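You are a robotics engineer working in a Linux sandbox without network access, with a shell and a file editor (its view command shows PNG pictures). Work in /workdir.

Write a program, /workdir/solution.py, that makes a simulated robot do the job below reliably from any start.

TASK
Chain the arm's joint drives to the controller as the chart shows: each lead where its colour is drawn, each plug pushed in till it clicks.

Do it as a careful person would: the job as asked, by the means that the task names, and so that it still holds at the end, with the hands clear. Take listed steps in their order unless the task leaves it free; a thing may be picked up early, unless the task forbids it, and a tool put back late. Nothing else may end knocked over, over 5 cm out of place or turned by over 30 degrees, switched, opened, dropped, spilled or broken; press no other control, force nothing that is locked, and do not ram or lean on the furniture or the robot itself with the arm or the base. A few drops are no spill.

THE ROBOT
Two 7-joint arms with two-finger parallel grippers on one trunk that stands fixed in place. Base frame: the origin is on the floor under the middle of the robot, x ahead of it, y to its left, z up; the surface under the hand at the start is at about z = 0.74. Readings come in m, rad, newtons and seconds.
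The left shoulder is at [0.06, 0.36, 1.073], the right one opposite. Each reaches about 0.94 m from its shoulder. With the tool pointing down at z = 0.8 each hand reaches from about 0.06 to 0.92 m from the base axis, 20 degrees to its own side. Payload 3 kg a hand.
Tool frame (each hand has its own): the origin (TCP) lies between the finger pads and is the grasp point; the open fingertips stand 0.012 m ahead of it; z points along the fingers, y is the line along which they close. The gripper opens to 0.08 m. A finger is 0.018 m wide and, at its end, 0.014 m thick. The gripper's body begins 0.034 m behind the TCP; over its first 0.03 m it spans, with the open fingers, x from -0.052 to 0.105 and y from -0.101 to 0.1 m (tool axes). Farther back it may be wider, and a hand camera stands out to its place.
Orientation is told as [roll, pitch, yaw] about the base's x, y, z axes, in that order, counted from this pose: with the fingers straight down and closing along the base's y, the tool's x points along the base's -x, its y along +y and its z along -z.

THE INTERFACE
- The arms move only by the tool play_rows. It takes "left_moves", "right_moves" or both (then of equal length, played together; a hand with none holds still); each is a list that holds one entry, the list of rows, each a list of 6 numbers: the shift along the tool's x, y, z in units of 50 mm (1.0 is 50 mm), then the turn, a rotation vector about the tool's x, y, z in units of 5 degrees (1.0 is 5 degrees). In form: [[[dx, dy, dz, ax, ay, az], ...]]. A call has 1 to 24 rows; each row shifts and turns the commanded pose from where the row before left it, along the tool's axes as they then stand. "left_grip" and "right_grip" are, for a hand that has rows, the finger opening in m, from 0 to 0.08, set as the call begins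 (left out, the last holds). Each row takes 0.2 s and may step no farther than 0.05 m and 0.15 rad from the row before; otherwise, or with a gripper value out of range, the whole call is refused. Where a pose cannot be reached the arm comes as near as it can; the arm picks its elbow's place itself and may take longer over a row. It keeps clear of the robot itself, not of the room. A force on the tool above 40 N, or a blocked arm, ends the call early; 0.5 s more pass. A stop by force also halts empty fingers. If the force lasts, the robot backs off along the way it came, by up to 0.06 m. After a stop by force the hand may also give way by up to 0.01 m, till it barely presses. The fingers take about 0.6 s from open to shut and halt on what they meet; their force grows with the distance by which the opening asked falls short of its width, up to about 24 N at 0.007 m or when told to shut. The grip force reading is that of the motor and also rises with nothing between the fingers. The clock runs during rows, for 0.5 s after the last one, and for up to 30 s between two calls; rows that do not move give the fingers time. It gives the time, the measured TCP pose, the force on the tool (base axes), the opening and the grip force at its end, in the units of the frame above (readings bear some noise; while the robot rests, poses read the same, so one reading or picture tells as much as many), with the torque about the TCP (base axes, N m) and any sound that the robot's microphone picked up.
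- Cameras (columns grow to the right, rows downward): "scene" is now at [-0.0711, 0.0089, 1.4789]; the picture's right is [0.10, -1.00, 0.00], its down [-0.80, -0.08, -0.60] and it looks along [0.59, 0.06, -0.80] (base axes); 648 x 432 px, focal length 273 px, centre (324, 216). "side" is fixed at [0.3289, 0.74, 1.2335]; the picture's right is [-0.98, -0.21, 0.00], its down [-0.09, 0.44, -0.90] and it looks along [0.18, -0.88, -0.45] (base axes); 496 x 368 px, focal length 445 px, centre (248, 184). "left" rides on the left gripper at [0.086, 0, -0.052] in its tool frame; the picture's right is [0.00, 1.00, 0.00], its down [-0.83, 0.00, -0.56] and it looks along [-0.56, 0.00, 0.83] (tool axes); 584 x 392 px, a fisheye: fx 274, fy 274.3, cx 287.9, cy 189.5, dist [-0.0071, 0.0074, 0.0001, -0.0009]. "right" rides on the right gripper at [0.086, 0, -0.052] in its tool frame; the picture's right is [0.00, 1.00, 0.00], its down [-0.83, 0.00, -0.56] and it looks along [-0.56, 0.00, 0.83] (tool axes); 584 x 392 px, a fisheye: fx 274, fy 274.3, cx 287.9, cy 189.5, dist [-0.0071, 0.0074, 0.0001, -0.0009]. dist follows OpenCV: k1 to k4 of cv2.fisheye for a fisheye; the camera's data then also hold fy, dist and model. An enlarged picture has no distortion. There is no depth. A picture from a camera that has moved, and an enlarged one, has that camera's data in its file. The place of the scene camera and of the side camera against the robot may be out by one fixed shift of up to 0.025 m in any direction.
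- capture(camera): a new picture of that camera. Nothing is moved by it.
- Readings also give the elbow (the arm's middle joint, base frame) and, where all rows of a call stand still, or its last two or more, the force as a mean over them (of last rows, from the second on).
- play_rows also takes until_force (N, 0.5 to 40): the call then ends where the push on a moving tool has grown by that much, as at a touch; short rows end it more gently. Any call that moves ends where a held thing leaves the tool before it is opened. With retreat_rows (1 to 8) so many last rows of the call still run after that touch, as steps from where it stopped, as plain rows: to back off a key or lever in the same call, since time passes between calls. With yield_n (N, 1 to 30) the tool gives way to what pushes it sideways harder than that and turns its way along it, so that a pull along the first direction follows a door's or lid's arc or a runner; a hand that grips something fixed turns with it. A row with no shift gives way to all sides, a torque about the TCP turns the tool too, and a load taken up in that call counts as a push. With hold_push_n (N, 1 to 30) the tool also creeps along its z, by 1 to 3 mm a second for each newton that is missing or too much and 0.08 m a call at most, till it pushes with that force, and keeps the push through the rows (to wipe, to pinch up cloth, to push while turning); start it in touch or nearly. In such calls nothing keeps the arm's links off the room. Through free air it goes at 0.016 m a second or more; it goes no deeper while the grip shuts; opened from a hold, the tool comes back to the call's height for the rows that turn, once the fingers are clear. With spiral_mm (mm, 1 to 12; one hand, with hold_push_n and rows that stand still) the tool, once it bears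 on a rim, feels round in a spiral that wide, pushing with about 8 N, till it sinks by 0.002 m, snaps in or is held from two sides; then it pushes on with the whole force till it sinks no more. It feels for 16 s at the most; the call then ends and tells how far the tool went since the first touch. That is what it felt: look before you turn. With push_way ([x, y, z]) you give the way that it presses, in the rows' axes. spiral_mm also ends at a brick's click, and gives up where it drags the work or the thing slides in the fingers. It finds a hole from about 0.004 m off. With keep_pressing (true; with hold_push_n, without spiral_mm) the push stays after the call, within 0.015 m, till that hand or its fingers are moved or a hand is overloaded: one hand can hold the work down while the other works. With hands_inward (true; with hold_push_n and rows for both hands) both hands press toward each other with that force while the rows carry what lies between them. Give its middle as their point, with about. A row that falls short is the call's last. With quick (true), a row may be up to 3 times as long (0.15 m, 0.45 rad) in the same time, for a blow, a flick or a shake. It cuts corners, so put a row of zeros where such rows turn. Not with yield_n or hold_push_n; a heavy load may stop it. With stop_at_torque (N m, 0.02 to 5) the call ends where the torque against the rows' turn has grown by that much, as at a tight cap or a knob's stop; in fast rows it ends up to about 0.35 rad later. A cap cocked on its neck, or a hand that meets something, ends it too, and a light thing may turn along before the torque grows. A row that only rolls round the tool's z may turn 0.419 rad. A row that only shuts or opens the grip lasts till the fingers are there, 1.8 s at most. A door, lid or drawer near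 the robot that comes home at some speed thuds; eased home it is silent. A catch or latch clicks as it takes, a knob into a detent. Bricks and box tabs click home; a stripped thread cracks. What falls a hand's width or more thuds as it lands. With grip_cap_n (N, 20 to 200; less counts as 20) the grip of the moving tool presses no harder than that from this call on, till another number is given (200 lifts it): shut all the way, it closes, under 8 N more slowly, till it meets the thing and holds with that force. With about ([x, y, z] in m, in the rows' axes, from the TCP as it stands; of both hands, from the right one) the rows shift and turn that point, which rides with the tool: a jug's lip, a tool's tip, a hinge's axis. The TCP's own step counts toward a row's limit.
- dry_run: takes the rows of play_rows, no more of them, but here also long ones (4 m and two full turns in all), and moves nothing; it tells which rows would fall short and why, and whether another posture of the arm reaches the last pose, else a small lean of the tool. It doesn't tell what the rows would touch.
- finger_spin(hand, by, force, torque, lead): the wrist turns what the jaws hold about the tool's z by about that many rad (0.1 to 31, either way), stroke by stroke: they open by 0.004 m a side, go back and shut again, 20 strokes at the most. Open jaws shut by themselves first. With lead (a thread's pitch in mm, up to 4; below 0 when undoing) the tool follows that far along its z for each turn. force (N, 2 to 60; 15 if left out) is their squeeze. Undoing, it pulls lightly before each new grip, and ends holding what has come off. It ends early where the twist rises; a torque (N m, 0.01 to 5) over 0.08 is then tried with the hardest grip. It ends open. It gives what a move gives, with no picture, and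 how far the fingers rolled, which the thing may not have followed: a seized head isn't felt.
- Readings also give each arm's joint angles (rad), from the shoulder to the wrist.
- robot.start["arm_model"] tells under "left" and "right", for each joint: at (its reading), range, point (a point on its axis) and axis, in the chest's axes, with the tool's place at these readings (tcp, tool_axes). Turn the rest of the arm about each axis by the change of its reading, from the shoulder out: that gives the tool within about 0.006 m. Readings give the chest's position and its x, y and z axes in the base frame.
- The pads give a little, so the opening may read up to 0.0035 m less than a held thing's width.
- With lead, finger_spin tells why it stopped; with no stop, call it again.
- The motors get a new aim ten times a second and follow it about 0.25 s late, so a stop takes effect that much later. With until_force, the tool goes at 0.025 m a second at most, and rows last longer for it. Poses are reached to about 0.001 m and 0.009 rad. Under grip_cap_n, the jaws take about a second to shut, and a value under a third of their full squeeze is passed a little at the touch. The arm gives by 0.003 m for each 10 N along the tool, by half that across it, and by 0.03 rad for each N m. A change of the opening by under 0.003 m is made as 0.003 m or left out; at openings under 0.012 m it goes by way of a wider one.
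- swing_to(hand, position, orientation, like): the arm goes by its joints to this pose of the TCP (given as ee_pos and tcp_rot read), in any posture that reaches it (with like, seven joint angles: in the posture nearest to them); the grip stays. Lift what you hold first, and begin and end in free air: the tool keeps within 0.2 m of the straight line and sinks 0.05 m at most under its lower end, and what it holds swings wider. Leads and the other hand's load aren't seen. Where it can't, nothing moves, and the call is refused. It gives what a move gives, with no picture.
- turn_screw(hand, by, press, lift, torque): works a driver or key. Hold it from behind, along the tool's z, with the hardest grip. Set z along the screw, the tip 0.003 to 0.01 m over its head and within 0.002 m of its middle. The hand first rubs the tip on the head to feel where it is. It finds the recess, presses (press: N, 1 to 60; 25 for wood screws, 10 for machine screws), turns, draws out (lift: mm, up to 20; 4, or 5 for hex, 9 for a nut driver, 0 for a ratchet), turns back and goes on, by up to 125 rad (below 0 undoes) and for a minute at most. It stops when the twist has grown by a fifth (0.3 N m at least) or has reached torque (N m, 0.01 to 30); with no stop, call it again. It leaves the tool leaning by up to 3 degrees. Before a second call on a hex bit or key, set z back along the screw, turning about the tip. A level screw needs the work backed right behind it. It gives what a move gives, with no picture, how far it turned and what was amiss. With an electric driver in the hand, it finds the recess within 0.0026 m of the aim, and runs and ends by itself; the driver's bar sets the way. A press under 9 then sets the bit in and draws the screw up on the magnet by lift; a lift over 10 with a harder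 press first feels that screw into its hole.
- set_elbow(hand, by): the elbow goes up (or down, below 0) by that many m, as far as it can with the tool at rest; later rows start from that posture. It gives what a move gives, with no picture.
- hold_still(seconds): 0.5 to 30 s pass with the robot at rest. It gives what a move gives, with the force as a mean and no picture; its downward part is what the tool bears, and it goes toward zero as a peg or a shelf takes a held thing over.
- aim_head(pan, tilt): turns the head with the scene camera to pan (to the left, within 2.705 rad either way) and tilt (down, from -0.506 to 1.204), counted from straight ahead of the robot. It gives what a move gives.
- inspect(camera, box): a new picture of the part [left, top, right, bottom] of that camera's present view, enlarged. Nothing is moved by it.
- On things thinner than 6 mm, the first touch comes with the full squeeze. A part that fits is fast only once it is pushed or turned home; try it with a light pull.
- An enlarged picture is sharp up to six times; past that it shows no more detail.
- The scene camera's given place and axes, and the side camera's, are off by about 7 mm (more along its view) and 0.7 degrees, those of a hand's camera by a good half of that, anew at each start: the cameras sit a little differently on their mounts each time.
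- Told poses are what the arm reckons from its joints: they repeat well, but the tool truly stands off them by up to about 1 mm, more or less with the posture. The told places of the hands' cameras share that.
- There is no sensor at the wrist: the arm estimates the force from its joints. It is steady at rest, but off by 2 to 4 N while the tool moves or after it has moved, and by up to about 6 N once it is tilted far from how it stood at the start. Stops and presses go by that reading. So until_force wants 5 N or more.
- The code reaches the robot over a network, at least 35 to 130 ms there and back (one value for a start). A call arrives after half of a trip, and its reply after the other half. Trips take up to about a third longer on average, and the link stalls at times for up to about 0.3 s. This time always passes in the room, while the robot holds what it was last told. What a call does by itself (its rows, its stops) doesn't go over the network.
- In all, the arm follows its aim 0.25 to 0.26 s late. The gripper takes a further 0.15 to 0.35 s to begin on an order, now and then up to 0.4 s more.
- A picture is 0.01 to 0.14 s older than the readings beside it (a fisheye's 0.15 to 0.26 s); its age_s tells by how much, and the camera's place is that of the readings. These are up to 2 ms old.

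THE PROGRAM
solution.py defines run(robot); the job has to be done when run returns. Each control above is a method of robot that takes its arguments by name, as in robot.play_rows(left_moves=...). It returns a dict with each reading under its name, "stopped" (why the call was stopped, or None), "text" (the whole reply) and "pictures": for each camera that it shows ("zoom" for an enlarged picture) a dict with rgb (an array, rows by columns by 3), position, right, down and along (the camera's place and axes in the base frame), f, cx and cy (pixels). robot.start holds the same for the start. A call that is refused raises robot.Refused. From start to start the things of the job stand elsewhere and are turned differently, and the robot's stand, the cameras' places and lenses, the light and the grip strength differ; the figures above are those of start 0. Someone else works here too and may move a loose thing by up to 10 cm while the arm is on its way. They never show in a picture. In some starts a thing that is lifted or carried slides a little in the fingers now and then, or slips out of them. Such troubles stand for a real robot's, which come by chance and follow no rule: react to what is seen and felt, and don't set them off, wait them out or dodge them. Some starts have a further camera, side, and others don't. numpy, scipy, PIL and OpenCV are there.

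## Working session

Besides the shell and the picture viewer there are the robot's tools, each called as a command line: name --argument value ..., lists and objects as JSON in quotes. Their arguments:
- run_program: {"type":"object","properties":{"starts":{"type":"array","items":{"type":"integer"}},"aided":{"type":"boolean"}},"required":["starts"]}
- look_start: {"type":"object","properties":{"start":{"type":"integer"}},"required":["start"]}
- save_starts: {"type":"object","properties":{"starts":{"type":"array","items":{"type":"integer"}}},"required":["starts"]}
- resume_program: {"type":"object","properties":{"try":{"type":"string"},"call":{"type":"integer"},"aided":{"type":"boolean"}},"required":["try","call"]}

Start 0 reads:
clock: 0.0
left_ee_pos: [0.5753, 0.155, 1.0707]
left_tcp_rot: [0.0, 0.0, 0.0]
left_wrist_force: [0.0, 0.0, 0.0]
left_moment: [0.0, 0.0, 0.0]
left_grip_width: 0.0802
left_finger_force: 0.0
left_joint angles: [0.309, 0.021, 0.07, 2.042, -0.002, 1.077, 0.38]
left_elbow: [0.1428, 0.327, 1.3869]
right_ee_pos: [0.4699, -0.2542, 1.0672]
right_tcp_rot: [0.0, 0.0, 0.0]
right_wrist_force: [0.0, 0.0, 0.0]
right_moment: [0.0, 0.0, 0.0]
right_grip_width: 0.0802
right_finger_force: 0.1
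right_joint angles: [0.131, -0.372, 0.115, 2.471, 0.049, 1.04, 0.213]
right_elbow: [0.0201, -0.3559, 1.397]
chest position: [-0.0001, -0.0001, 1.0731]
chest axes: [[1.0, 0.0, 0.0], [0.0, 1.0, 0.0], [0.0, 0.0, 1.0]]
head pan, tilt: [0.096, 0.934]
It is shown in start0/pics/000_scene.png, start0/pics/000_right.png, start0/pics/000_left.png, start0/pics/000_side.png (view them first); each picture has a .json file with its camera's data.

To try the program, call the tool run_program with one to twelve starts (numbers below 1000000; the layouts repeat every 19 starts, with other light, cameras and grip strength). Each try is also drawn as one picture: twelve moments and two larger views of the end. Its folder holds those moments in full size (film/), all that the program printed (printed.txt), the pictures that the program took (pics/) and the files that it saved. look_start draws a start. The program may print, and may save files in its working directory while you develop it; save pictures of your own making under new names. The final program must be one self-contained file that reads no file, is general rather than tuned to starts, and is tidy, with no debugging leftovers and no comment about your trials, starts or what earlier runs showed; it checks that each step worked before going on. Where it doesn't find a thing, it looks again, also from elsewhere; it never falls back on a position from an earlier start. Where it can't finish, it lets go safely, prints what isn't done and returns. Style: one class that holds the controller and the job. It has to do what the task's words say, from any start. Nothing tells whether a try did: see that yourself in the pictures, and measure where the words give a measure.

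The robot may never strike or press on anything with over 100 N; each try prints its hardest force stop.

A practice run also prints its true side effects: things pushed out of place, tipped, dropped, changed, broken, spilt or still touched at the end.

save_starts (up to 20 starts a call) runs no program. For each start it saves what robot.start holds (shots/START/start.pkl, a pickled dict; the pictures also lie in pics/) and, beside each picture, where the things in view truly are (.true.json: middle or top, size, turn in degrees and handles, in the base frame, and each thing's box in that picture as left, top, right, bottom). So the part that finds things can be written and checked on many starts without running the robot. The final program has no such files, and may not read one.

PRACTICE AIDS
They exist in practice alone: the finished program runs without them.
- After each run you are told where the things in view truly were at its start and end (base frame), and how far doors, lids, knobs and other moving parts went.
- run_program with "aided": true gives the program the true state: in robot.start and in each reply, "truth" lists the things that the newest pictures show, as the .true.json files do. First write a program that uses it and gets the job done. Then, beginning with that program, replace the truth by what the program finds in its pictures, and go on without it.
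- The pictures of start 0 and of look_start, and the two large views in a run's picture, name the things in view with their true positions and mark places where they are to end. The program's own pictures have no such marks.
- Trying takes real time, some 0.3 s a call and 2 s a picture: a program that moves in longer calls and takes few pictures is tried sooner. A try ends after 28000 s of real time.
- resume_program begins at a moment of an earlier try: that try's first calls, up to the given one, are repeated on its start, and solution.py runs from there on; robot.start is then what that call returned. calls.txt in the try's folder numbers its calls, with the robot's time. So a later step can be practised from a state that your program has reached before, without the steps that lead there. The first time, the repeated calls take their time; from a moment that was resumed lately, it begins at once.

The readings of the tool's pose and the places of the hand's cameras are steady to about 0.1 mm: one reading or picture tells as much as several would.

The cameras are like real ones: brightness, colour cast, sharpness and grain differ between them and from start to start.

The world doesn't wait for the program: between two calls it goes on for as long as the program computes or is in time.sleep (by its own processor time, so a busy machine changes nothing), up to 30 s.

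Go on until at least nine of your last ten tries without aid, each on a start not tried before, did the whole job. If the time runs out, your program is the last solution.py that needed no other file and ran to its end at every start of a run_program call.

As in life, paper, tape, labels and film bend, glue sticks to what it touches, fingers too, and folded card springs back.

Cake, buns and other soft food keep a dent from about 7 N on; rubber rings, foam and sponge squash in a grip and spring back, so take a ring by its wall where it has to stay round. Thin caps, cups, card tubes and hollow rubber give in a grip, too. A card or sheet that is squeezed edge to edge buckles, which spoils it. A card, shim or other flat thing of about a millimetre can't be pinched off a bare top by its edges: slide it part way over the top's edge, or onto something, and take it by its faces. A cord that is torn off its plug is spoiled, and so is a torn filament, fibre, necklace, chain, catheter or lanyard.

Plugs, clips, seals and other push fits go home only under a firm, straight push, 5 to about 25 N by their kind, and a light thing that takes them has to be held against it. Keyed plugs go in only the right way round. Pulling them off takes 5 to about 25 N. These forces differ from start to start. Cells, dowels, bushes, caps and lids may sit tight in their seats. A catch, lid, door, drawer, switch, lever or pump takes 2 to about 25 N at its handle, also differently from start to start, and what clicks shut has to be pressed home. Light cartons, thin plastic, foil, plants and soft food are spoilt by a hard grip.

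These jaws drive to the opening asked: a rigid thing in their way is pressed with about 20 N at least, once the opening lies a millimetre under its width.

```bash
cd /workdir && ls -laR . | head -60 && cat start0/pics/*.json && nproc && free -g && python3 -c "import cv2, scipy, numpy; print(cv2.__version__, scipy.__version__, numpy.__version__)"
```

```text
.:
total 16
drwxr-xr-x  4 agent agent 4096 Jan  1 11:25 .
drwxr-xr-x 22 root  root  4096 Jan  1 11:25 ..
drwxr-xr-x  2 agent agent 4096 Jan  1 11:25 pics
drwxr-xr-x  3 agent agent 4096 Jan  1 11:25 start0

./pics:
total 8
drwxr-xr-x 2 agent agent 4096 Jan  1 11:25 .
drwxr-xr-x 4 agent agent 4096 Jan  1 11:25 ..

./start0:
total 12
drwxr-xr-x 3 agent agent 4096 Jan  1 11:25 .
drwxr-xr-x 4 agent agent 4096 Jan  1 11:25 ..
drwxr-xr-x 2 agent agent 4096 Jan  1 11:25 pics

./start0/pics:
total 1492
drwxr-xr-x 2 agent agent   4096 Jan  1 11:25 .
drwxr-xr-x 3 agent agent   4096 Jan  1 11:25 ..
-rw-r--r-- 1 agent agent    273 Jan  1  1970 000_left.json
-rw-r--r-- 1 agent agent 354084 Jan  1  1970 000_left.png
-rw-r--r-- 1 agent agent    273 Jan  1  1970 000_right.json
-rw-r--r-- 1 agent agent 324281 Jan  1  1970 000_right.png
-rw-r--r-- 1 agent agent    199 Jan  1  1970 000_scene.json
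-rw-r--r-- 1 agent agent 482851 Jan  1  1970 000_scene.png
-rw-r--r-- 1 agent agent    194 Jan  1  1970 000_side.json
-rw-r--r-- 1 agent agent 332617 Jan  1  1970 000_side.png
{"position": [0.4904, 0.1544, 1.1224], "right": [-0.0002, 1.0, -0.0003], "down": [0.8271, 0.0003, 0.5621], "along": [0.5621, -0.0002, -0.8271], "f": 274.0, "cx": 287.9, "cy": 189.5, "fy": 274.3, "dist": [-0.0071, 0.0074, 0.0001, -0.0009], "model": "fisheye", "age_s": 0.21}{"position": [0.3839, -0.255, 1.1186], "right": [-0.0005, 1.0, -0.0002], "down": [0.8269, 0.0005, 0.5623], "along": [0.5623, 0.0002, -0.8269], "f": 274.0, "cx": 287.9, "cy": 189.5, "fy": 274.3, "dist": [-0.0071, 0.0074, 0.0001, -0.0009], "model": "fisheye", "age_s": 0.214}{"position": [-0.0711, 0.0089, 1.4789], "right": [0.0953, -0.9954, 0.0], "down": [-0.7998, -0.0766, -0.5954], "along": [0.5927, 0.0568, -0.8035], "f": 273.3, "cx": 324.0, "cy": 216.0, "age_s": 0.026}{"position": [0.3289, 0.74, 1.2335], "right": [-0.9787, -0.2052, 0.0], "down": [-0.0915, 0.4365, -0.895], "along": [0.1837, -0.876, -0.446], "f": 444.6, "cx": 248.0, "cy": 184.0, "age_s": 0.029}2
               total        used        free      shared  buff/cache   available
Mem:               3           0           3           0           0           3
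Swap:              0           0           0
4.12.0 1.16.1 2.3.5
```

View /workdir/start0/pics/000_scene.png

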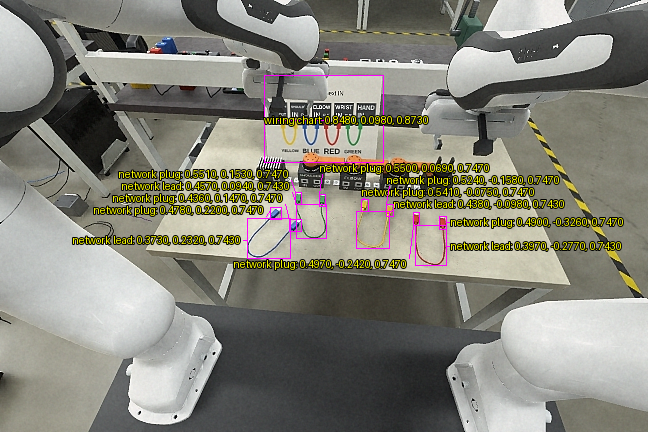

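View /workdir/start0/pics/000_right.png

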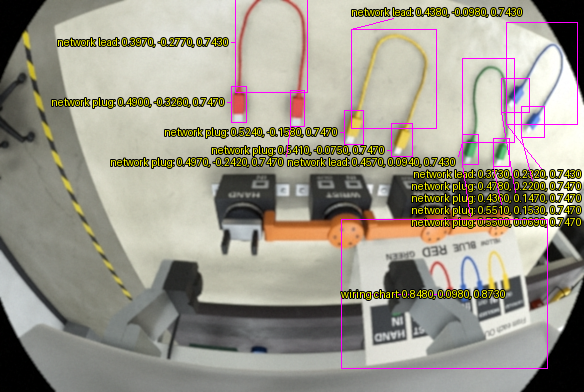

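View /workdir/start0/pics/000_left.png

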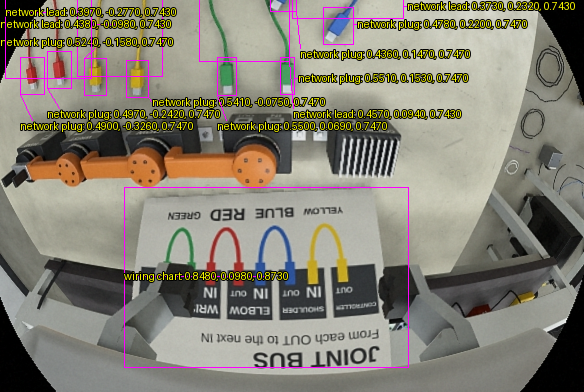

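View /workdir/start0/pics/000_side.png

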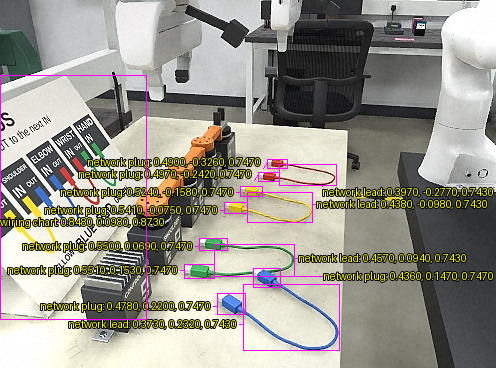

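save_starts --starts '[0,1,2,3,4,5,6,7,8,9,10,11,12,13,14,15,16,17,18]'

```text
shots/0: start.pkl, pics/000_scene.true.json, pics/000_right.true.json, pics/000_left.true.json, pics/000_side.true.json
shots/1: start.pkl, pics/000_scene.true.json, pics/000_right.true.json, pics/000_left.true.json, pics/000_side.true.json
shots/2: start.pkl, pics/000_scene.true.json, pics/000_right.true.json, pics/000_left.true.json, pics/000_side.true.json
shots/3: start.pkl, pics/000_scene.true.json, pics/000_right.true.json, pics/000_left.true.json, pics/000_side.true.json
shots/4: start.pkl, pics/000_scene.true.json, pics/000_right.true.json, pics/000_left.true.json, pics/000_side.true.json
shots/5: start.pkl, pics/000_scene.true.json, pics/000_right.true.json, pics/000_left.true.json, pics/000_side.true.json
shots/6: start.pkl, pics/000_scene.true.json, pics/000_right.true.json, pics/000_left.true.json, pics/000_side.true.json
shots/7: start.pkl, pics/000_scene.true.json, pics/000_right.true.json, pics/000_left.true.json, pics/000_side.true.json
shots/8: start.pkl, pics/000_scene.true.json, pics/000_right.true.json, pics/000_left.true.json, pics/000_side.true.json
shots/9: start.pkl, pics/000_scene.true.json, pics/000_right.true.json, pics/000_left.true.json, pics/000_side.true.json
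shots/10: start.pkl, pics/000_scene.true.json, pics/000_right.true.json, pics/000_left.true.json, pics/000_side.true.json
shots/11: start.pkl, pics/000_scene.true.json, pics/000_right.true.json, pics/000_left.true.json, pics/000_side.true.json
shots/12: start.pkl, pics/000_scene.true.json, pics/000_right.true.json, pics/000_left.true.json, pics/000_side.true.json
shots/13: start.pkl, pics/000_scene.true.json, pics/000_right.true.json, pics/000_left.true.json, pics/000_side.true.json
shots/14: start.pkl, pics/000_scene.true.json, pics/000_right.true.json, pics/000_left.true.json, pics/000_side.true.json
shots/15: start.pkl, pics/000_scene.true.json, pics/000_right.true.json, pics/000_left.true.json, pics/000_side.true.json
shots/16: start.pkl, pics/000_scene.true.json, pics/000_right.true.json, pics/000_left.true.json, pics/000_side.true.json
shots/17: start.pkl, pics/000_scene.true.json, pics/000_right.true.json, pics/000_left.true.json, pics/000_side.true.json
shots/18: start.pkl, pics/000_scene.true.json, pics/000_right.true.json, pics/000_left.true.json, pics/000_side.true.json
```

```bash
cd /workdir && ls -R shots/0 && cat shots/0/pics/000_scene.true.json && python3 -c "
import pickle
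s=pickle.load(open('shots/0/start.pkl','rb'))
for k,v in s.items():
    if k=='pictures':
        for c,p in v.items(): print(c,{a:(b if a!='rgb' else b.shape) for a,b in p.items()})
    else: print(k,v)
"
```

```text
shots/0:
pics
start.pkl

shots/0/pics:
000_left.json
000_left.png
000_left.true.json
000_right.json
000_right.png
000_right.true.json
000_scene.json
000_scene.png
000_scene.true.json
000_side.json
000_side.png
000_side.true.json
{"time_s": 0.0, "things": [{"name": "network lead", "centre": [0.438, -0.098, 0.743], "corners": [[0.389, -0.123, 0.742], [0.501, -0.153, 0.747], [0.517, -0.071, 0.747], [0.404, -0.058, 0.742]], "top_z": 0.748, "box": [356, 211, 389, 248]}, {"name": "network plug", "centre": [0.541, -0.075, 0.747], "size": [0.017, 0.015, 0.052], "yaw": -101.0, "tilt": 90, "foot_top_z": [0.74, 0.755], "box": [361, 199, 368, 211]}, {"name": "network plug", "centre": [0.524, -0.158, 0.747], "size": [0.017, 0.015, 0.052], "yaw": -101.0, "tilt": 90, "foot_top_z": [0.74, 0.755], "box": [386, 204, 393, 216]}, {"name": "network lead", "centre": [0.373, 0.232, 0.743], "corners": [[0.317, 0.234, 0.742], [0.415, 0.159, 0.747], [0.457, 0.232, 0.747], [0.344, 0.277, 0.742]], "top_z": 0.748, "box": [247, 218, 290, 258]}, {"name": "network plug", "centre": [0.478, 0.22, 0.747], "size": [0.017, 0.015, 0.052], "yaw": -120.0, "tilt": 90, "foot_top_z": [0.74, 0.755], "box": [270, 207, 281, 219]}, {"name": "network plug", "centre": [0.436, 0.147, 0.747], "size": [0.017, 0.015, 0.052], "yaw": -120.0, "tilt": 90, "foot_top_z": [0.74, 0.755], "box": [289, 219, 301, 231]}, {"name": "network lead", "centre": [0.397, -0.277, 0.743], "corners": [[0.346, -0.298, 0.742], [0.466, -0.324, 0.747], [0.473, -0.24, 0.747], [0.355, -0.244, 0.742]], "top_z": 0.748, "box": [415, 225, 446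, 265]}, {"name": "network plug", "centre": [0.497, -0.242, 0.747], "size": [0.017, 0.015, 0.052], "yaw": -95.0, "tilt": 90, "foot_top_z": [0.74, 0.755], "box": [413, 212, 419, 225]}, {"name": "network plug", "centre": [0.49, -0.326, 0.747], "size": [0.017, 0.015, 0.052], "yaw": -95.0, "tilt": 90, "foot_top_z": [0.74, 0.755], "box": [439, 216, 446, 229]}, {"name": "network lead", "centre": [0.457, 0.094, 0.743], "corners": [[0.402, 0.099, 0.742], [0.42, 0.052, 0.742], [0.526, 0.069, 0.747], [0.527, 0.153, 0.747]], "top_z": 0.748, "box": [296, 204, 326, 238]}, {"name": "network plug", "centre": [0.551, 0.153, 0.747], "size": [0.017, 0.015, 0.052], "yaw": -91.0, "tilt": 90, "foot_top_z": [0.74, 0.755], "box": [295, 192, 301, 204]}, {"name": "network plug", "centre": [0.55, 0.069, 0.747], "size": [0.017, 0.015, 0.052], "yaw": -90.0, "tilt": 90, "foot_top_z": [0.74, 0.755], "box": [319, 194, 325, 206]}, {"name": "wiring chart", "centre": [0.848, 0.098, 0.873], "size": [0.42, 0.193, 0.265], "yaw": -86.0, "tilt": 0, "foot_top_z": [0.74, 1.005], "box": [264, 75, 383, 162]}]}stopped None
text clock: 0.0
left_ee_pos: [0.5753, 0.155, 1.0707]
left_tcp_rot: [0.0, 0.0, 0.0]
left_wrist_force: [0.0, 0.0, 0.0]
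left_moment: [0.0, 0.0, 0.0]
left_grip_width: 0.0802
left_finger_force: 0.0
left_joint angles: [0.309, 0.021, 0.07, 2.042, -0.002, 1.077, 0.38]
left_elbow: [0.1428, 0.327, 1.3869]
right_ee_pos: [0.4699, -0.2542, 1.0672]
right_tcp_rot: [0.0, 0.0, 0.0]
right_wrist_force: [0.0, 0.0, 0.0]
right_moment: [0.0, 0.0, 0.0]
right_grip_width: 0.0802
right_finger_force: 0.1
right_joint angles: [0.131, -0.372, 0.115, 2.471, 0.049, 1.04, 0.213]
right_elbow: [0.0201, -0.3559, 1.397]
chest position: [-0.0001, -0.0001, 1.0731]
chest axes: [[1.0, 0.0, 0.0], [0.0, 1.0, 0.0], [0.0, 0.0, 1.0]]
head pan, tilt: [0.096, 0.934]
clock 0.0
left_ee_pos [0.5753, 0.155, 1.0707]
left_tcp_rot [0.0, 0.0, 0.0]
left_wrist_force [0.0, 0.0, 0.0]
left_moment [0.0, 0.0, 0.0]
left_grip_width 0.0802
left_finger_force 0.0
left_joint angles [0.309, 0.021, 0.07, 2.042, -0.002, 1.077, 0.38]
left_elbow [0.1428, 0.327, 1.3869]
right_ee_pos [0.4699, -0.2542, 1.0672]
right_tcp_rot [0.0, 0.0, 0.0]
right_wrist_force [0.0, 0.0, 0.0]
right_moment [0.0, 0.0, 0.0]
right_grip_width 0.0802
right_finger_force 0.1
right_joint angles [0.131, -0.372, 0.115, 2.471, 0.049, 1.04, 0.213]
right_elbow [0.0201, -0.3559, 1.397]
chest position [-0.0001, -0.0001, 1.0731]
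chest axes [[1.0, 0.0, 0.0], [0.0, 1.0, 0.0], [0.0, 0.0, 1.0]]
head pan, tilt [0.096, 0.934]
scene {'position': array([-0.0711,  0.0089,  1.4789]), 'right': array([ 0.0953, -0.9954,  0.    ]), 'down': array([-0.7998, -0.0766, -0.5954]), 'along': array([ 0.5927,  0.0568, -0.8035]), 'f': 273.3, 'cx': 324.0, 'cy': 216.0, 'age_s': 0.026, 'rgb': (432, 648, 3)}
right {'position': array([ 0.3839, -0.255 ,  1.1186]), 'right': array([-5.e-04,  1.e+00, -2.e-04]), 'down': array([8.269e-01, 5.000e-04, 5.623e-01]), 'along': array([ 5.623e-01,  2.000e-04, -8.269e-01]), 'f': 274.0, 'cx': 287.9, 'cy': 189.5, 'fy': 274.3, 'dist': array([-0.0071,  0.0074,  0.0001, -0.0009]), 'model': 'fisheye', 'age_s': 0.214, 'rgb': (392, 584, 3)}
left {'position': array([0.4904, 0.1544, 1.1224]), 'right': array([-2.e-04,  1.e+00, -3.e-04]), 'down': array([8.271e-01, 3.000e-04, 5.621e-01]), 'along': array([ 5.621e-01, -2.000e-04, -8.271e-01]), 'f': 274.0, 'cx': 287.9, 'cy': 189.5, 'fy': 274.3, 'dist': array([-0.0071,  0.0074,  0.0001, -0.0009]), 'model': 'fisheye', 'age_s': 0.21, 'rgb': (392, 584, 3)}
side {'position': array([0.3289, 0.74  , 1.2335]), 'right': array([-0.9787, -0.2052,  0.    ]), 'down': array([-0.0915,  0.4365, -0.895 ]), 'along': array([ 0.1837, -0.876 , -0.446 ]), 'f': 444.6, 'cx': 248.0, 'cy': 184.0, 'age_s': 0.029, 'rgb': (368, 496, 3)}
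arm_model {'left': {'at': [0.3091, 0.02164, 0.07016, 2.04256, -0.00175, 1.07739, 0.37978], 'range': [[-2.86234, 2.86234], [-1.72788, 1.72788], [-2.86234, 2.86234], [0.10472, 3.03687], [-2.86234, 2.86234], [-0.57596, 3.12414], [-3.64774, 2.07694]], 'point': [[0.06, 0.36, 0.0], [0.06, 0.36, 0.0], [0.0665, 0.3579, 0.3159], [0.1432, 0.3274, 0.3141], [0.4936, 0.1876, 0.2049], [0.4936, 0.1876, 0.2049], [0.5753, 0.1549, 0.0979]], 'axis': [[0.0, 0.0, -1.0], [0.3041, 0.9526, 0.0], [-0.0207, 0.0066, -0.9998], [0.3702, 0.929, -0.0015], [-0.8179, 0.3267, 0.4737], [0.3709, 0.9287, 0.0], [0.0, 0.0, 1.0]], 'slides': [False, False, False, False, False, False, False], 'tcp': [0.5753, 0.1549, -0.0021], 'tool_axes': [[-1.0, 0.0002, 0.0], [0.0002, 1.0, 0.0], [0.0, 0.0, -1.0]]}, 'right': {'at': [0.13055, -0.37245, 0.11519, 2.47174, 0.04852, 1.04039, 0.2131], 'range': [[-2.86234, 2.86234], [-1.72788, 1.72788], [-2.86234, 2.86234], [0.10472, 3.03687], [-2.86234, 2.86234], [-0.57596, 3.12414], [-3.64774, 2.07694]], 'point': [[0.06, -0.36, 0.0], [0.06, -0.36, 0.0], [-0.054, -0.375, 0.2943], [0.0204, -0.3556, 0.3242], [0.3841, -0.2728, 0.2011], [0.3841, -0.2728, 0.2011], [0.4701, -0.2541, 0.0941]], 'axis': [[0.0, 0.0, 1.0], [-0.1301, 0.9915, 0.0], [-0.3609, -0.0474, 0.9314], [-0.2354, 0.971, -0.0418], [0.8432, 0.1826, -0.5057], [-0.2116, 0.9774, 0.0001], [0.0002, 0.0001, -1.0]], 'slides': [False, False, False, False, False, False, False], 'tcp': [0.4701, -0.2541, -0.0059], 'tool_axes': [[-1.0, -0.0001, -0.0002], [-0.0001, 1.0, 0.0001], [0.0002, 0.0001, -1.0]]}}
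```

```bash
cd /workdir && mkdir -p view && cat > mont.py <<'E'
import sys, pickle, numpy as np, cv2
def mont(ims, cols):
    h=max(i.shape[0] for i in ims); w=max(i.shape[1] for i in ims)
    rows=(len(ims)+cols-1)//cols
    M=np.zeros((rows*h,cols*w,3),np.uint8)
    for k,i in enumerate(ims):
        M[k//cols*h:k//cols*h+i.shape[0],k%cols*w:k%cols*w+i.shape[1]]=i
    return M
def save(p,rgb): cv2.imwrite(p,rgb[...,::-1])
E
python3 - <<'E'
from mont import *
ims=[]
for i in range(19):
    s=pickle.load(open(f'shots/{i}/start.pkl','rb'))
    im=s['pictures']['scene']['rgb'][50:300,130:560].copy()
    cv2.putText(im,str(i),(5,20),0,0.7,(255,0,0),2)
    ims.append(im)
    print(i,s['left_ee_pos'],s['right_ee_pos'],s['left_tcp_rot'],s['chest position'],s['head pan, tilt'],s['pictures']['scene']['position'],s['pictures']['scene']['f'],s['pictures']['left']['f'],list(s['pictures']))
save('view/m1.png',mont(ims[:12],4)); save('view/m2.png',mont(ims[12:],4))
E
python3 - <<'E'
import json
for i in range(19):
    t=json.load(open(f'/workdir/shots/{i}/pics/000_scene.true.json'))['things']
    print(i,[(x['centre'][0],x['centre'][1],x['yaw']) for x in t if x['name']=='network plug'],[(x['name'],x['centre'],x.get('yaw')) for x in t if not x['name'].startswith('network')])
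E
```

```text
0 [0.5753, 0.155, 1.0707] [0.4699, -0.2542, 1.0672] [0.0, 0.0, 0.0] [-0.0001, -0.0001, 1.0731] [0.096, 0.934] [-0.0711  0.0089  1.4789] 273.3 274.0 ['scene', 'right', 'left', 'side']
1 [0.5896, 0.2288, 1.0995] [0.5732, -0.2289, 1.0571] [0.002, 0.002, 0.004] [-0.0001, 0.0, 1.0729] [-0.031, 0.862] [-0.065  -0.0032  1.4857] 264.6 274.0 ['scene', 'right', 'left', 'side']
2 [0.5849, 0.2403, 1.1296] [0.5407, -0.197, 1.1248] [0.0, 0.0, 0.0] [-0.0001, -0.0002, 1.0731] [-0.138, 0.97] [-0.0747 -0.0124  1.4754] 319.0 274.0 ['scene', 'right', 'left', 'side']
3 [0.4888, 0.3547, 1.0414] [0.4067, -0.0558, 1.0873] [0.0, 0.0, 0.002] [0.0001, 0.0, 1.0729] [0.182, 0.965] [-0.0748  0.0164  1.4759] 277.1 274.0 ['scene', 'right', 'left', 'side']
4 [0.6514, 0.2273, 1.084] [0.5238, -0.2938, 1.1123] [0.0, 0.0, 0.0] [0.0, -0.0, 1.0732] [-0.145, 0.874] [-0.0669 -0.0143  1.4846] 292.2 274.0 ['scene', 'right', 'left', 'side']
5 [0.5186, 0.1427, 1.0559] [0.6117, -0.2716, 1.1058] [0.0, 0.0, 0.0] [0.0001, 0.0, 1.0728] [0.023, 0.874] [-0.0658  0.0023  1.4846] 257.0 274.0 ['scene', 'right', 'left', 'side']
6 [0.63, 0.1548, 1.0601] [0.584, -0.2499, 1.139] [0.0, 0.002, 0.002] [-0.0001, -0.0002, 1.0731] [-0.08, 0.808] [-0.0612 -0.0083  1.4912] 264.2 274.0 ['scene', 'right', 'left', 'side']
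7 [0.4969, 0.1364, 1.0938] [0.4386, -0.2672, 1.0517] [0.0, 0.0, 0.0] [-0.0001, 0.0001, 1.073] [-0.073, 0.96] [-0.0732 -0.0066  1.4764] 302.0 274.0 ['scene', 'right', 'left', 'side']
8 [0.4084, 0.0428, 1.0524] [0.5122, -0.3379, 1.1207] [0.0, 0.0, 0.002] [-0.0002, -0.0001, 1.0732] [-0.019, 0.962] [-0.0731 -0.0017  1.4763] 247.7 274.0 ['scene', 'right', 'left', 'side']
9 [0.6304, 0.1247, 1.1446] [0.4573, -0.277, 1.1037] [0.0, 0.0, 0.0] [-0.0001, -0.0001, 1.0731] [-0.035, 0.901] [-0.0679 -0.0035  1.4821] 270.9 274.0 ['scene', 'right', 'left', 'side']
10 [0.505, 0.2855, 1.1397] [0.5381, -0.208, 1.0973] [0.0, 0.0, 0.0] [-0.0001, -0.0, 1.073] [-0.096, 0.862] [-0.0653 -0.0096  1.4858] 328.6 274.0 ['scene', 'right', 'left', 'side']
11 [0.4872, 0.2854, 1.0581] [0.6574, -0.2035, 1.0603] [0.0, 0.0, 0.0] [-0.0001, -0.0, 1.0729] [-0.065, 0.831] [-0.0627 -0.0065  1.4889] 266.1 274.0 ['scene', 'right', 'left', 'side']
12 [0.5554, 0.1802, 1.0947] [0.47, -0.2903, 1.0499] [0.0, 0.0, 0.0] [0.0002, 0.0, 1.073] [0.003, 0.859] [-6.460e-02  4.000e-04  1.486e+00] 270.6 274.0 ['scene', 'right', 'left', 'side']
13 [0.6355, 0.2258, 1.043] [0.5649, -0.2822, 1.1299] [0.0, 0.002, 0.002] [-0.0, -0.0001, 1.0731] [-0.077, 0.855] [-0.0646 -0.0076  1.4865] 258.5 274.0 ['scene', 'right', 'left', 'side']
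14 [0.5188, 0.3326, 1.1263] [0.5738, -0.0279, 1.1368] [0.002, 0.0, 0.003] [0.0002, 0.0002, 1.073] [0.096, 0.946] [-0.0721  0.0089  1.4777] 286.4 274.0 ['scene', 'right', 'left', 'side']
15 [0.6234, 0.1404, 1.0669] [0.5992, -0.3005, 1.0843] [0.0, 0.0, 0.0] [0.0, 0.0001, 1.0729] [-0.017, 0.916] [-0.0691 -0.0016  1.4805] 277.6 274.0 ['scene', 'right', 'left', 'side']
16 [0.5165, 0.2197, 1.0935] [0.6289, -0.2413, 1.1427] [0.0, 0.0, 0.002] [-0.0, 0.0001, 1.0731] [-0.037, 0.913] [-0.069  -0.0035  1.4808] 252.5 274.0 ['scene', 'right', 'left', 'side']
17 [0.5935, 0.2151, 1.0955] [0.6085, -0.2943, 1.1457] [0.0, 0.0, 0.0] [0.0002, 0.0001, 1.0732] [0.099, 0.897] [-0.0681  0.0095  1.4823] 247.6 274.0 ['scene', 'right', 'left', 'side']
18 [0.5414, 0.2942, 1.0921] [0.5844, -0.2375, 1.0709] [0.0, 0.0, 0.0] [0.0, -0.0, 1.0729] [-0.073, 0.833] [-0.0629 -0.0075  1.4887] 282.8 274.0 ['scene', 'right', 'left', 'side']
0 [(0.541, -0.075, -101.0), (0.524, -0.158, -101.0), (0.478, 0.22, -120.0), (0.436, 0.147, -120.0), (0.497, -0.242, -95.0), (0.49, -0.326, -95.0), (0.551, 0.153, -91.0), (0.55, 0.069, -90.0)] [('wiring chart', [0.848, 0.098, 0.873], -86.0)]
1 [(0.514, 0.004, -51.0), (0.567, -0.062, -51.0), (0.44, 0.262, -53.0), (0.491, 0.195, -53.0), (0.523, -0.173, -68.0), (0.556, -0.25, -67.0), (0.599, 0.198, -123.0), (0.553, 0.127, -123.0)] []
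2 [(0.643, -0.026, -123.0), (0.597, -0.097, -123.0), (0.595, 0.279, -119.0), (0.554, 0.206, -119.0), (0.528, -0.068, -115.0), (0.492, -0.144, -115.0), (0.645, 0.121, -120.0), (0.604, 0.047, -120.0)] []
3 [(0.387, 0.05, -95.0), (0.379, -0.034, -95.0), (0.467, 0.358, -95.0), (0.46, 0.275, -95.0), (0.419, -0.109, -83.0), (0.429, -0.192, -83.0), (0.462, 0.182, -88.0), (0.465, 0.098, -88.0)] [('wiring chart', [0.725, 0.089, 0.873], -93.0)]
4 [(0.609, -0.102, -87.0), (0.613, -0.186, -87.0), (0.488, 0.123, -95.0), (0.48, 0.039, -95.0), (0.494, -0.223, -56.0), (0.54, -0.293, -56.0), (0.497, -0.01, -89.0), (0.499, -0.094, -88.0)] []
5 [(0.573, -0.052, -67.0), (0.606, -0.129, -67.0), (0.614, 0.23, -104.0), (0.594, 0.148, -104.0), (0.506, -0.234, -73.0), (0.53, -0.314, -73.0), (0.592, 0.085, -88.0), (0.594, 0.001, -88.0)] [('wiring chart', [0.874, -0.022, 0.873], -91.0)]
6 [(0.573, -0.096, -78.0), (0.591, -0.179, -78.0), (0.62, 0.272, -73.0), (0.645, 0.192, -73.0), (0.599, -0.259, -89.0), (0.6, -0.343, -89.0), (0.633, 0.089, -85.0), (0.64, 0.005, -85.0)] [('wiring chart', [0.9, -0.049, 0.873], -88.0)]
7 [(0.421, -0.078, -117.0), (0.383, -0.153, -117.0), (0.408, 0.289, -94.0), (0.403, 0.205, -94.0), (0.42, -0.263, -64.0), (0.457, -0.338, -64.0), (0.409, 0.098, -118.0), (0.369, 0.024, -118.0)] [('wiring chart', [0.753, 0.037, 0.873], -79.0)]
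8 [(0.507, -0.114, -105.0), (0.484, -0.195, -106.0), (0.407, 0.171, -97.0), (0.397, 0.088, -96.0), (0.36, -0.16, -88.0), (0.363, -0.243, -87.0), (0.488, 0.08, -102.0), (0.47, -0.002, -102.0)] [('wiring chart', [0.756, -0.102, 0.873], -93.0)]
9 [(0.557, -0.084, -92.0), (0.553, -0.168, -93.0), (0.452, 0.061, -91.0), (0.45, -0.023, -91.0), (0.485, -0.151, -101.0), (0.47, -0.234, -99.0), (0.552, 0.122, -81.0), (0.565, 0.039, -81.0)] [('wiring chart', [0.871, -0.056, 0.873], -85.0)]
10 [(0.564, -0.012, -87.0), (0.569, -0.096, -87.0), (0.533, 0.181, -106.0), (0.51, 0.101, -106.0), (0.596, -0.156, -62.0), (0.635, -0.231, -62.0), (0.638, 0.117, -105.0), (0.616, 0.036, -105.0)] []
11 [(0.609, -0.048, -89.0), (0.61, -0.132, -89.0), (0.593, 0.35, -79.0), (0.609, 0.267, -79.0), (0.533, -0.202, -54.0), (0.583, -0.27, -54.0), (0.603, 0.132, -104.0), (0.583, 0.05, -104.0)] []
12 [(0.566, -0.048, -123.0), (0.52, -0.118, -123.0), (0.488, 0.244, -59.0), (0.53, 0.172, -60.0), (0.51, -0.22, -71.0), (0.537, -0.3, -71.0), (0.571, 0.117, -96.0), (0.56, 0.034, -98.0)] []
13 [(0.553, 0.094, -93.0), (0.549, 0.01, -93.0), (0.551, 0.329, -77.0), (0.57, 0.248, -77.0), (0.522, -0.18, -94.0), (0.516, -0.264, -94.0), (0.562, 0.137, -84.0), (0.583, 0.053, -82.0)] [('wiring chart', [0.864, 0.07, 0.873], -94.0)]
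14 [(0.516, 0.063, -90.0), (0.515, -0.021, -90.0), (0.352, 0.362, -81.0), (0.364, 0.279, -81.0), (0.414, -0.092, -70.0), (0.444, -0.171, -70.0), (0.488, 0.299, -86.0), (0.494, 0.215, -86.0)] [('wiring chart', [0.76, 0.221, 0.873], -90.0)]
15 [(0.491, -0.088, -81.0), (0.505, -0.17, -81.0), (0.436, 0.225, -85.0), (0.438, 0.136, -89.0), (0.464, -0.247, -77.0), (0.483, -0.329, -77.0), (0.485, 0.079, -118.0), (0.447, 0.003, -118.0)] [('wiring chart', [0.754, 0.021, 0.873], -85.0)]
16 [(0.455, -0.004, -59.0), (0.499, -0.075, -59.0), (0.455, 0.275, -95.0), (0.447, 0.191, -95.0), (0.463, -0.179, -61.0), (0.503, -0.253, -61.0), (0.489, 0.144, -76.0), (0.509, 0.063, -76.0)] [('wiring chart', [0.757, 0.137, 0.873], -94.0)]
17 [(0.519, -0.047, -104.0), (0.499, -0.129, -104.0), (0.466, 0.291, -57.0), (0.512, 0.22, -57.0), (0.553, -0.179, -113.0), (0.519, -0.256, -113.0), (0.487, 0.114, -102.0), (0.47, 0.032, -102.0)] [('wiring chart', [0.856, 0.004, 0.873], -93.0)]
18 [(0.636, -0.018, -110.0), (0.607, -0.097, -110.0), (0.589, 0.267, -85.0), (0.579, 0.191, -77.0), (0.62, -0.153, -85.0), (0.628, -0.237, -85.0), (0.59, 0.126, -115.0), (0.562, 0.052, -113.0)] []
```

View /workdir/view/m1.png

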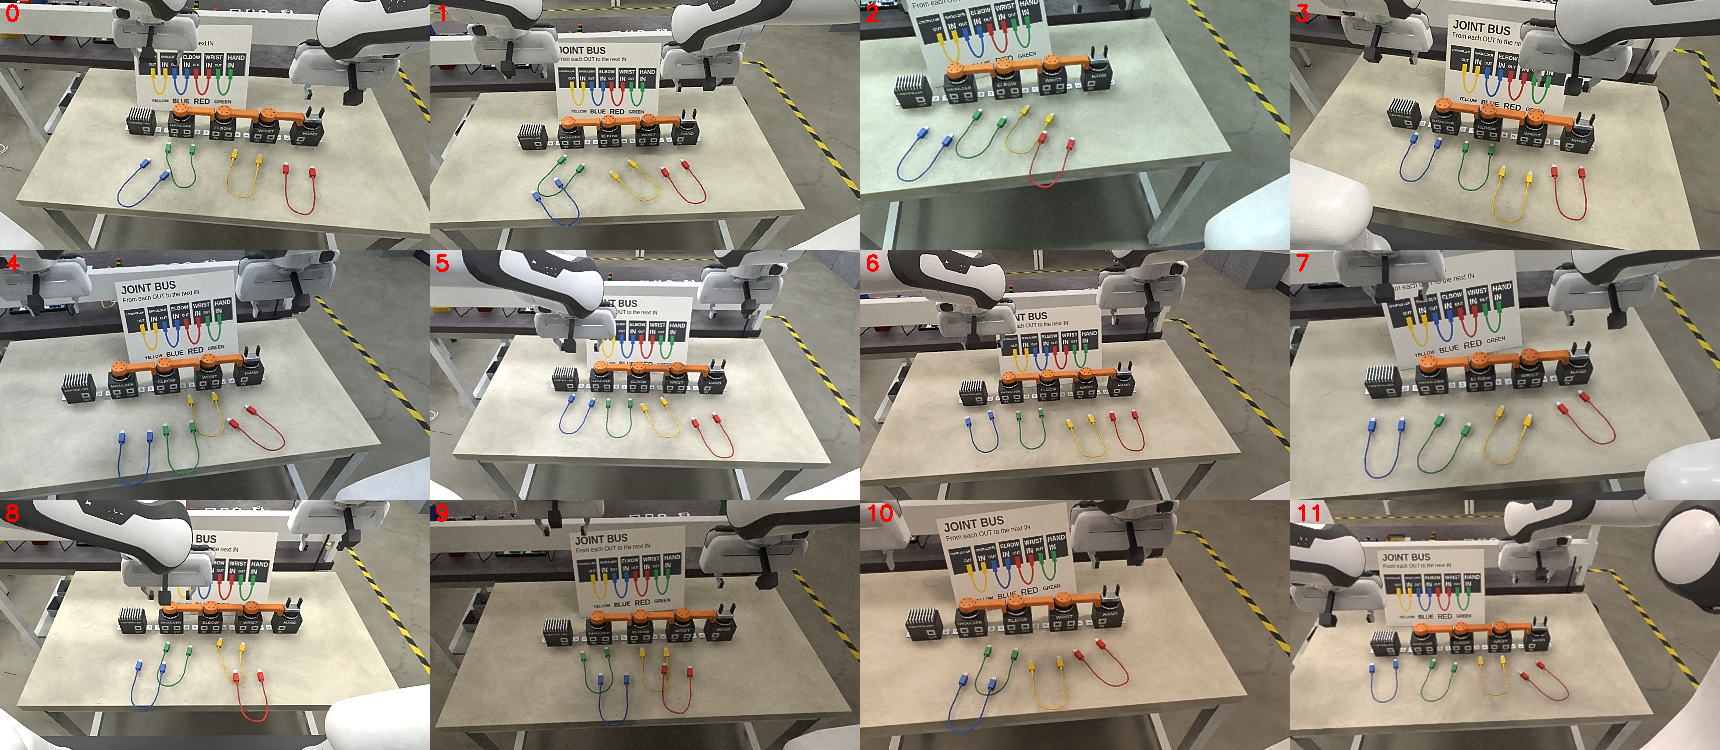

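View /workdir/view/m2.png

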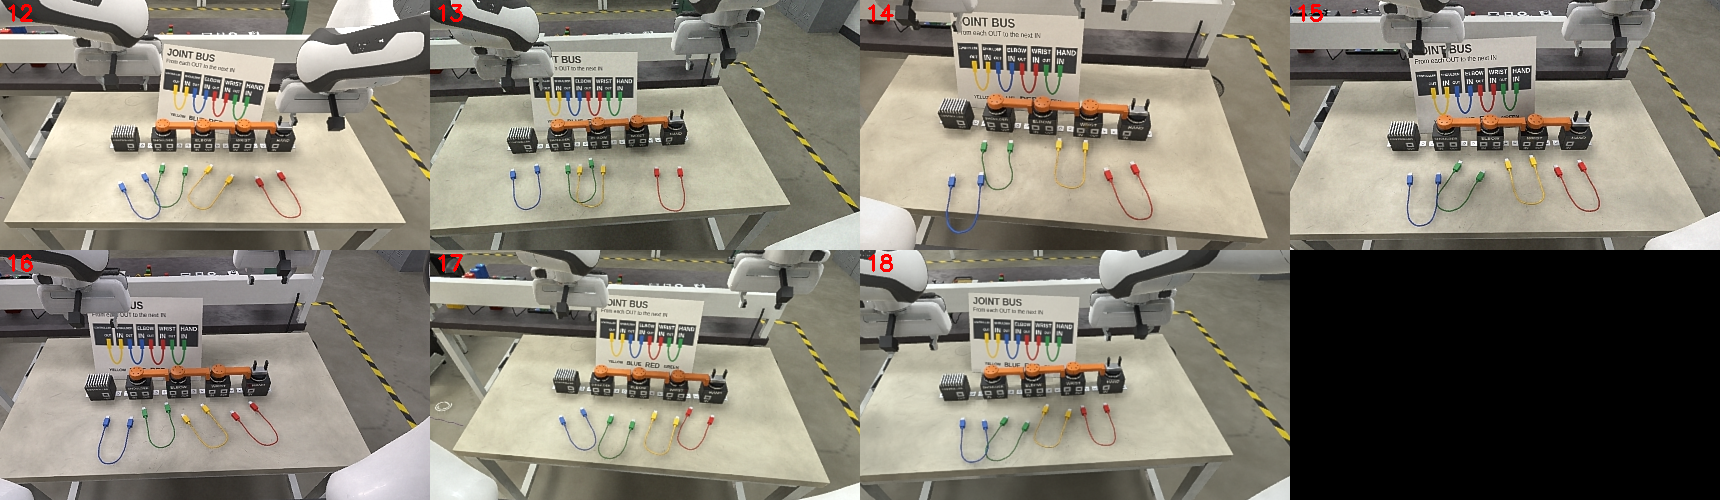

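```bash
cd /workdir && cat > solution.py <<'E'
import numpy as np, json
def run(robot):
    print(json.dumps(robot.start.get("truth"),default=str)[:6000])
    r=robot.inspect(camera="scene", box=[250,140,358,212])
    print(r["text"], {k:v for k,v in r["pictures"]["zoom"].items() if k!="rgb"}, r["pictures"]["zoom"]["rgb"].shape)
    r=robot.inspect(camera="scene", box=[350,140,458,212])
    r=robot.inspect(camera="scene", box=[260,70,400,165])
    r=robot.inspect(camera="right", box=[200,60,340,260])
    print(r["text"], {k:v for k,v in r["pictures"]["zoom"].items() if k!="rgb"}, r["pictures"]["zoom"]["rgb"].shape)
    r=robot.inspect(camera="left", box=[200,50,300,117])
    r=robot.inspect(camera="side", box=[170,230,290,320])
    r=robot.inspect(camera="side", box=[80,200,220,350])
    r=robot.play_rows(right_moves=[[[1,0,1,0,0,0]]*2+[[0,0,1,0,0,0]]*2])
    print(r["text"], list(r), list(r["pictures"]))
    r=robot.capture(camera="right")
    r=robot.inspect(camera="right", box=[200,200,340,294])
    print(r["text"], {k:v for k,v in r["pictures"]["zoom"].items() if k!="rgb"}, r["pictures"]["zoom"]["rgb"].shape)
    r=robot.dry_run(right_moves=[[[1,0,1,0,0,0]]*2+[[0,0,1,0,0,0]]*2])
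    print(r)
E
```

```text
(no output)
```

run_program --starts '[0]' --aided true

```text
start 0: the program crashed; ended at 1 s after 8 calls; force stops 0; side effects: none; picture: runs/002_start0/film.png
truly, at the start (base frame, m): network lead middle [0.438, -0.098, 0.743]; network plug middle [0.541, -0.075, 0.747], turned -101.0 degrees; network plug middle [0.524, -0.158, 0.747], turned -101.0 degrees; network lead middle [0.373, 0.232, 0.743]; network plug middle [0.478, 0.22, 0.747], turned -120.0 degrees; network plug middle [0.436, 0.147, 0.747], turned -120.0 degrees; network lead middle [0.397, -0.277, 0.743]; network plug middle [0.497, -0.242, 0.747], turned -95.0 degrees; network plug middle [0.49, -0.326, 0.747], turned -95.0 degrees; network lead middle [0.457, 0.094, 0.743]; network plug middle [0.551, 0.153, 0.747], turned -91.0 degrees; network plug middle [0.55, 0.069, 0.747], turned -90.0 degrees; wiring chart middle [0.848, 0.098, 0.873], turned -86.0 degrees
truly, at the end (base frame, m): network lead middle [0.438, -0.098, 0.743]; network plug middle [0.541, -0.075, 0.747], turned -101.0 degrees; network plug middle [0.524, -0.158, 0.747], turned -101.0 degrees; network lead middle [0.373, 0.232, 0.743]; network plug middle [0.478, 0.22, 0.747], turned -120.0 degrees; network plug middle [0.436, 0.147, 0.747], turned -120.0 degrees; network lead middle [0.397, -0.277, 0.743]; network plug middle [0.497, -0.242, 0.747], turned -95.0 degrees; network plug middle [0.49, -0.326, 0.747], turned -95.0 degrees; network lead middle [0.457, 0.094, 0.743]; network plug middle [0.551, 0.153, 0.747], turned -91.0 degrees; network plug middle [0.55, 0.069, 0.747], turned -90.0 degrees; wiring chart middle [0.848, 0.098, 0.873], turned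 -86.0 degrees
 "tilt": 90, "foot_top_z": [0.74, 0.755]}, {"name": "network plug", "centre": [0.436, 0.147, 0.747], "size": [0.017, 0.015, 0.052], "yaw": -120.0, "tilt": 90, "foot_top_z": [0.74, 0.755]}, {"name": "network lead", "centre": [0.397, -0.277, 0.743], "corners": [[0.346, -0.298, 0.742], [0.466, -0.324, 0.747], [0.473, -0.24, 0.747], [0.355, -0.244, 0.742]], "top_z": 0.748}, {"name": "network plug", "centre": [0.497, -0.242, 0.747], "size": [0.017, 0.015, 0.052], "yaw": -95.0, "tilt": 90, "foot_top_z": [0.74, 0.755]}, {"name": "network plug", "centre": [0.49, -0.326, 0.747], "size": [0.017, 0.015, 0.052], "yaw": -95.0, "tilt": 90, "foot_top_z": [0.74, 0.755]}, {"name": "network lead", "centre": [0.457, 0.094, 0.743], "corners": [[0.402, 0.099, 0.742], [0.42, 0.052, 0.742], [0.526, 0.069, 0.747], [0.527, 0.153, 0.747]], "top_z": 0.748}, {"name": "network plug", "centre": [0.551, 0.153, 0.747], "size": [0.017, 0.015, 0.052], "yaw": -91.0, "tilt": 90, "foot_top_z": [0.74, 0.755]}, {"name": "network plug", "centre": [0.55, 0.069, 0.747], "size": [0.017, 0.015, 0.052], "yaw": -90.0, "tilt": 90, "foot_top_z": [0.74, 0.755]}, {"name": "wiring chart", "centre": [0.848, 0.098, 0.873], "size": [0.42, 0.193, 0.265], "yaw": -86.0, "tilt": 0, "foot_top_z": [0.74, 1.005]}]
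6.00 times; it has an f, cx and cy of its own {'position': array([-0.0711,  0.0089,  1.4789]), 'right': array([ 0.0953, -0.9954,  0.    ]), 'down': array([-0.7998, -0.0766, -0.5954]), 'along': array([ 0.5927,  0.0568, -0.8035]), 'f': 1639.7, 'cx': 444.0, 'cy': 456.0, 'age_s': 0.053} (432, 648, 3)
2.65 times; it has an f, cx and cy of its own {'position': array([ 0.3838, -0.2549,  1.1185]), 'right': array([-1.e-03,  1.e+00, -1.e-04]), 'down': array([8.271e-01, 8.000e-04, 5.620e-01]), 'along': array([ 5.620e-01,  5.000e-04, -8.271e-01]), 'f': 725.3, 'cx': 347.3, 'cy': 385.9, 'age_s': 0.241} (584, 584, 3)
Traceback (most recent call last):
  File "solution.py", line 13, in run
    r=robot.play_rows(right_moves=[[[1,0,1,0,0,0]]*2+[[0,0,1,0,0,0]]*2])
Refused: row 1 steps farther than a row can; nothing moved
```

```bash
cd /workdir && ls -R runs/002_start0 | head -70; cat runs/002_start0/calls.txt; cat runs/002_start0/pics/*zoom.json
```

```text
runs/002_start0:
calls.txt
film
film.png
pics
printed.txt
solution.py

runs/002_start0/film:
00_0s.png
01_0s.png
02_0s.png
03_0s.png
04_0s.png
05_0s.png
06_1s.png
07_1s.png
08_1s.png
09_1s.png
10_1s.png
11_1s.png

runs/002_start0/pics:
000_left.json
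000_left.png
000_right.json
000_right.png
000_scene.json
000_scene.png
000_side.json
000_side.png
001_zoom.json
001_zoom.png
002_zoom.json
002_zoom.png
003_zoom.json
003_zoom.png
004_zoom.json
004_zoom.png
005_zoom.json
005_zoom.png
006_zoom.json
006_zoom.png
007_zoom.json
007_zoom.png
1 0.1 s inspect
2 0.1 s inspect
3 0.2 s inspect
4 0.3 s inspect
5 0.3 s inspect
6 0.4 s inspect
7 0.5 s inspect
{"position": [-0.0711, 0.0089, 1.4789], "right": [0.0953, -0.9954, 0.0], "down": [-0.7998, -0.0766, -0.5954], "along": [0.5927, 0.0568, -0.8035], "f": 1639.7, "cx": 444.0, "cy": 456.0, "age_s": 0.053}{"position": [-0.0711, 0.0089, 1.4789], "right": [0.0953, -0.9954, 0.0], "down": [-0.7998, -0.0766, -0.5954], "along": [0.5927, 0.0568, -0.8035], "f": 1639.7, "cx": -156.0, "cy": 456.0, "age_s": 0.023}{"position": [-0.0711, 0.0089, 1.4789], "right": [0.0953, -0.9954, 0.0], "down": [-0.7998, -0.0766, -0.5954], "along": [0.5927, 0.0568, -0.8035], "f": 1242.7, "cx": 296.7, "cy": 663.9, "age_s": 0.026}{"position": [0.3838, -0.2549, 1.1185], "right": [-0.001, 1.0, -0.0001], "down": [0.8271, 0.0008, 0.562], "along": [0.562, 0.0005, -0.8271], "f": 725.3, "cx": 347.3, "cy": 385.9, "age_s": 0.241}{"position": [0.4904, 0.1546, 1.1225], "right": [-0.0004, 1.0, -0.0002], "down": [0.8271, 0.0005, 0.5621], "along": [0.5621, 0.0001, -0.8271], "f": 1406.8, "cx": 515.7, "cy": 891.5, "age_s": 0.23}{"position": [0.3289, 0.74, 1.2335], "right": [-0.9787, -0.2052, 0.0], "down": [-0.0915, 0.4365, -0.895], "along": [0.1837, -0.876, -0.446], "f": 1817.8, "cx": 321.6, "cy": -188.1, "age_s": 0.019}{"position": [0.3289, 0.74, 1.2335], "right": [-0.9787, -0.2052, 0.0], "down": [-0.0915, 0.4365, -0.895], "along": [0.1837, -0.876, -0.446], "f": 1090.7, "cx": 488.4, "cy": -39.3, "age_s": 0.046}
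```

```bash
cd /workdir && python3 - <<'E'
from mont import *
ims=[cv2.imread(f'runs/002_start0/pics/00{i}_zoom.png')[...,::-1] for i in (1,2,3,5,6,7)]
print([i.shape for i in ims])
save('view/m1.png',mont(ims,3))
E
```

```text
[(432, 648, 3), (432, 648, 3), (432, 648, 3), (584, 584, 3), (368, 496, 3), (368, 496, 3)]
```

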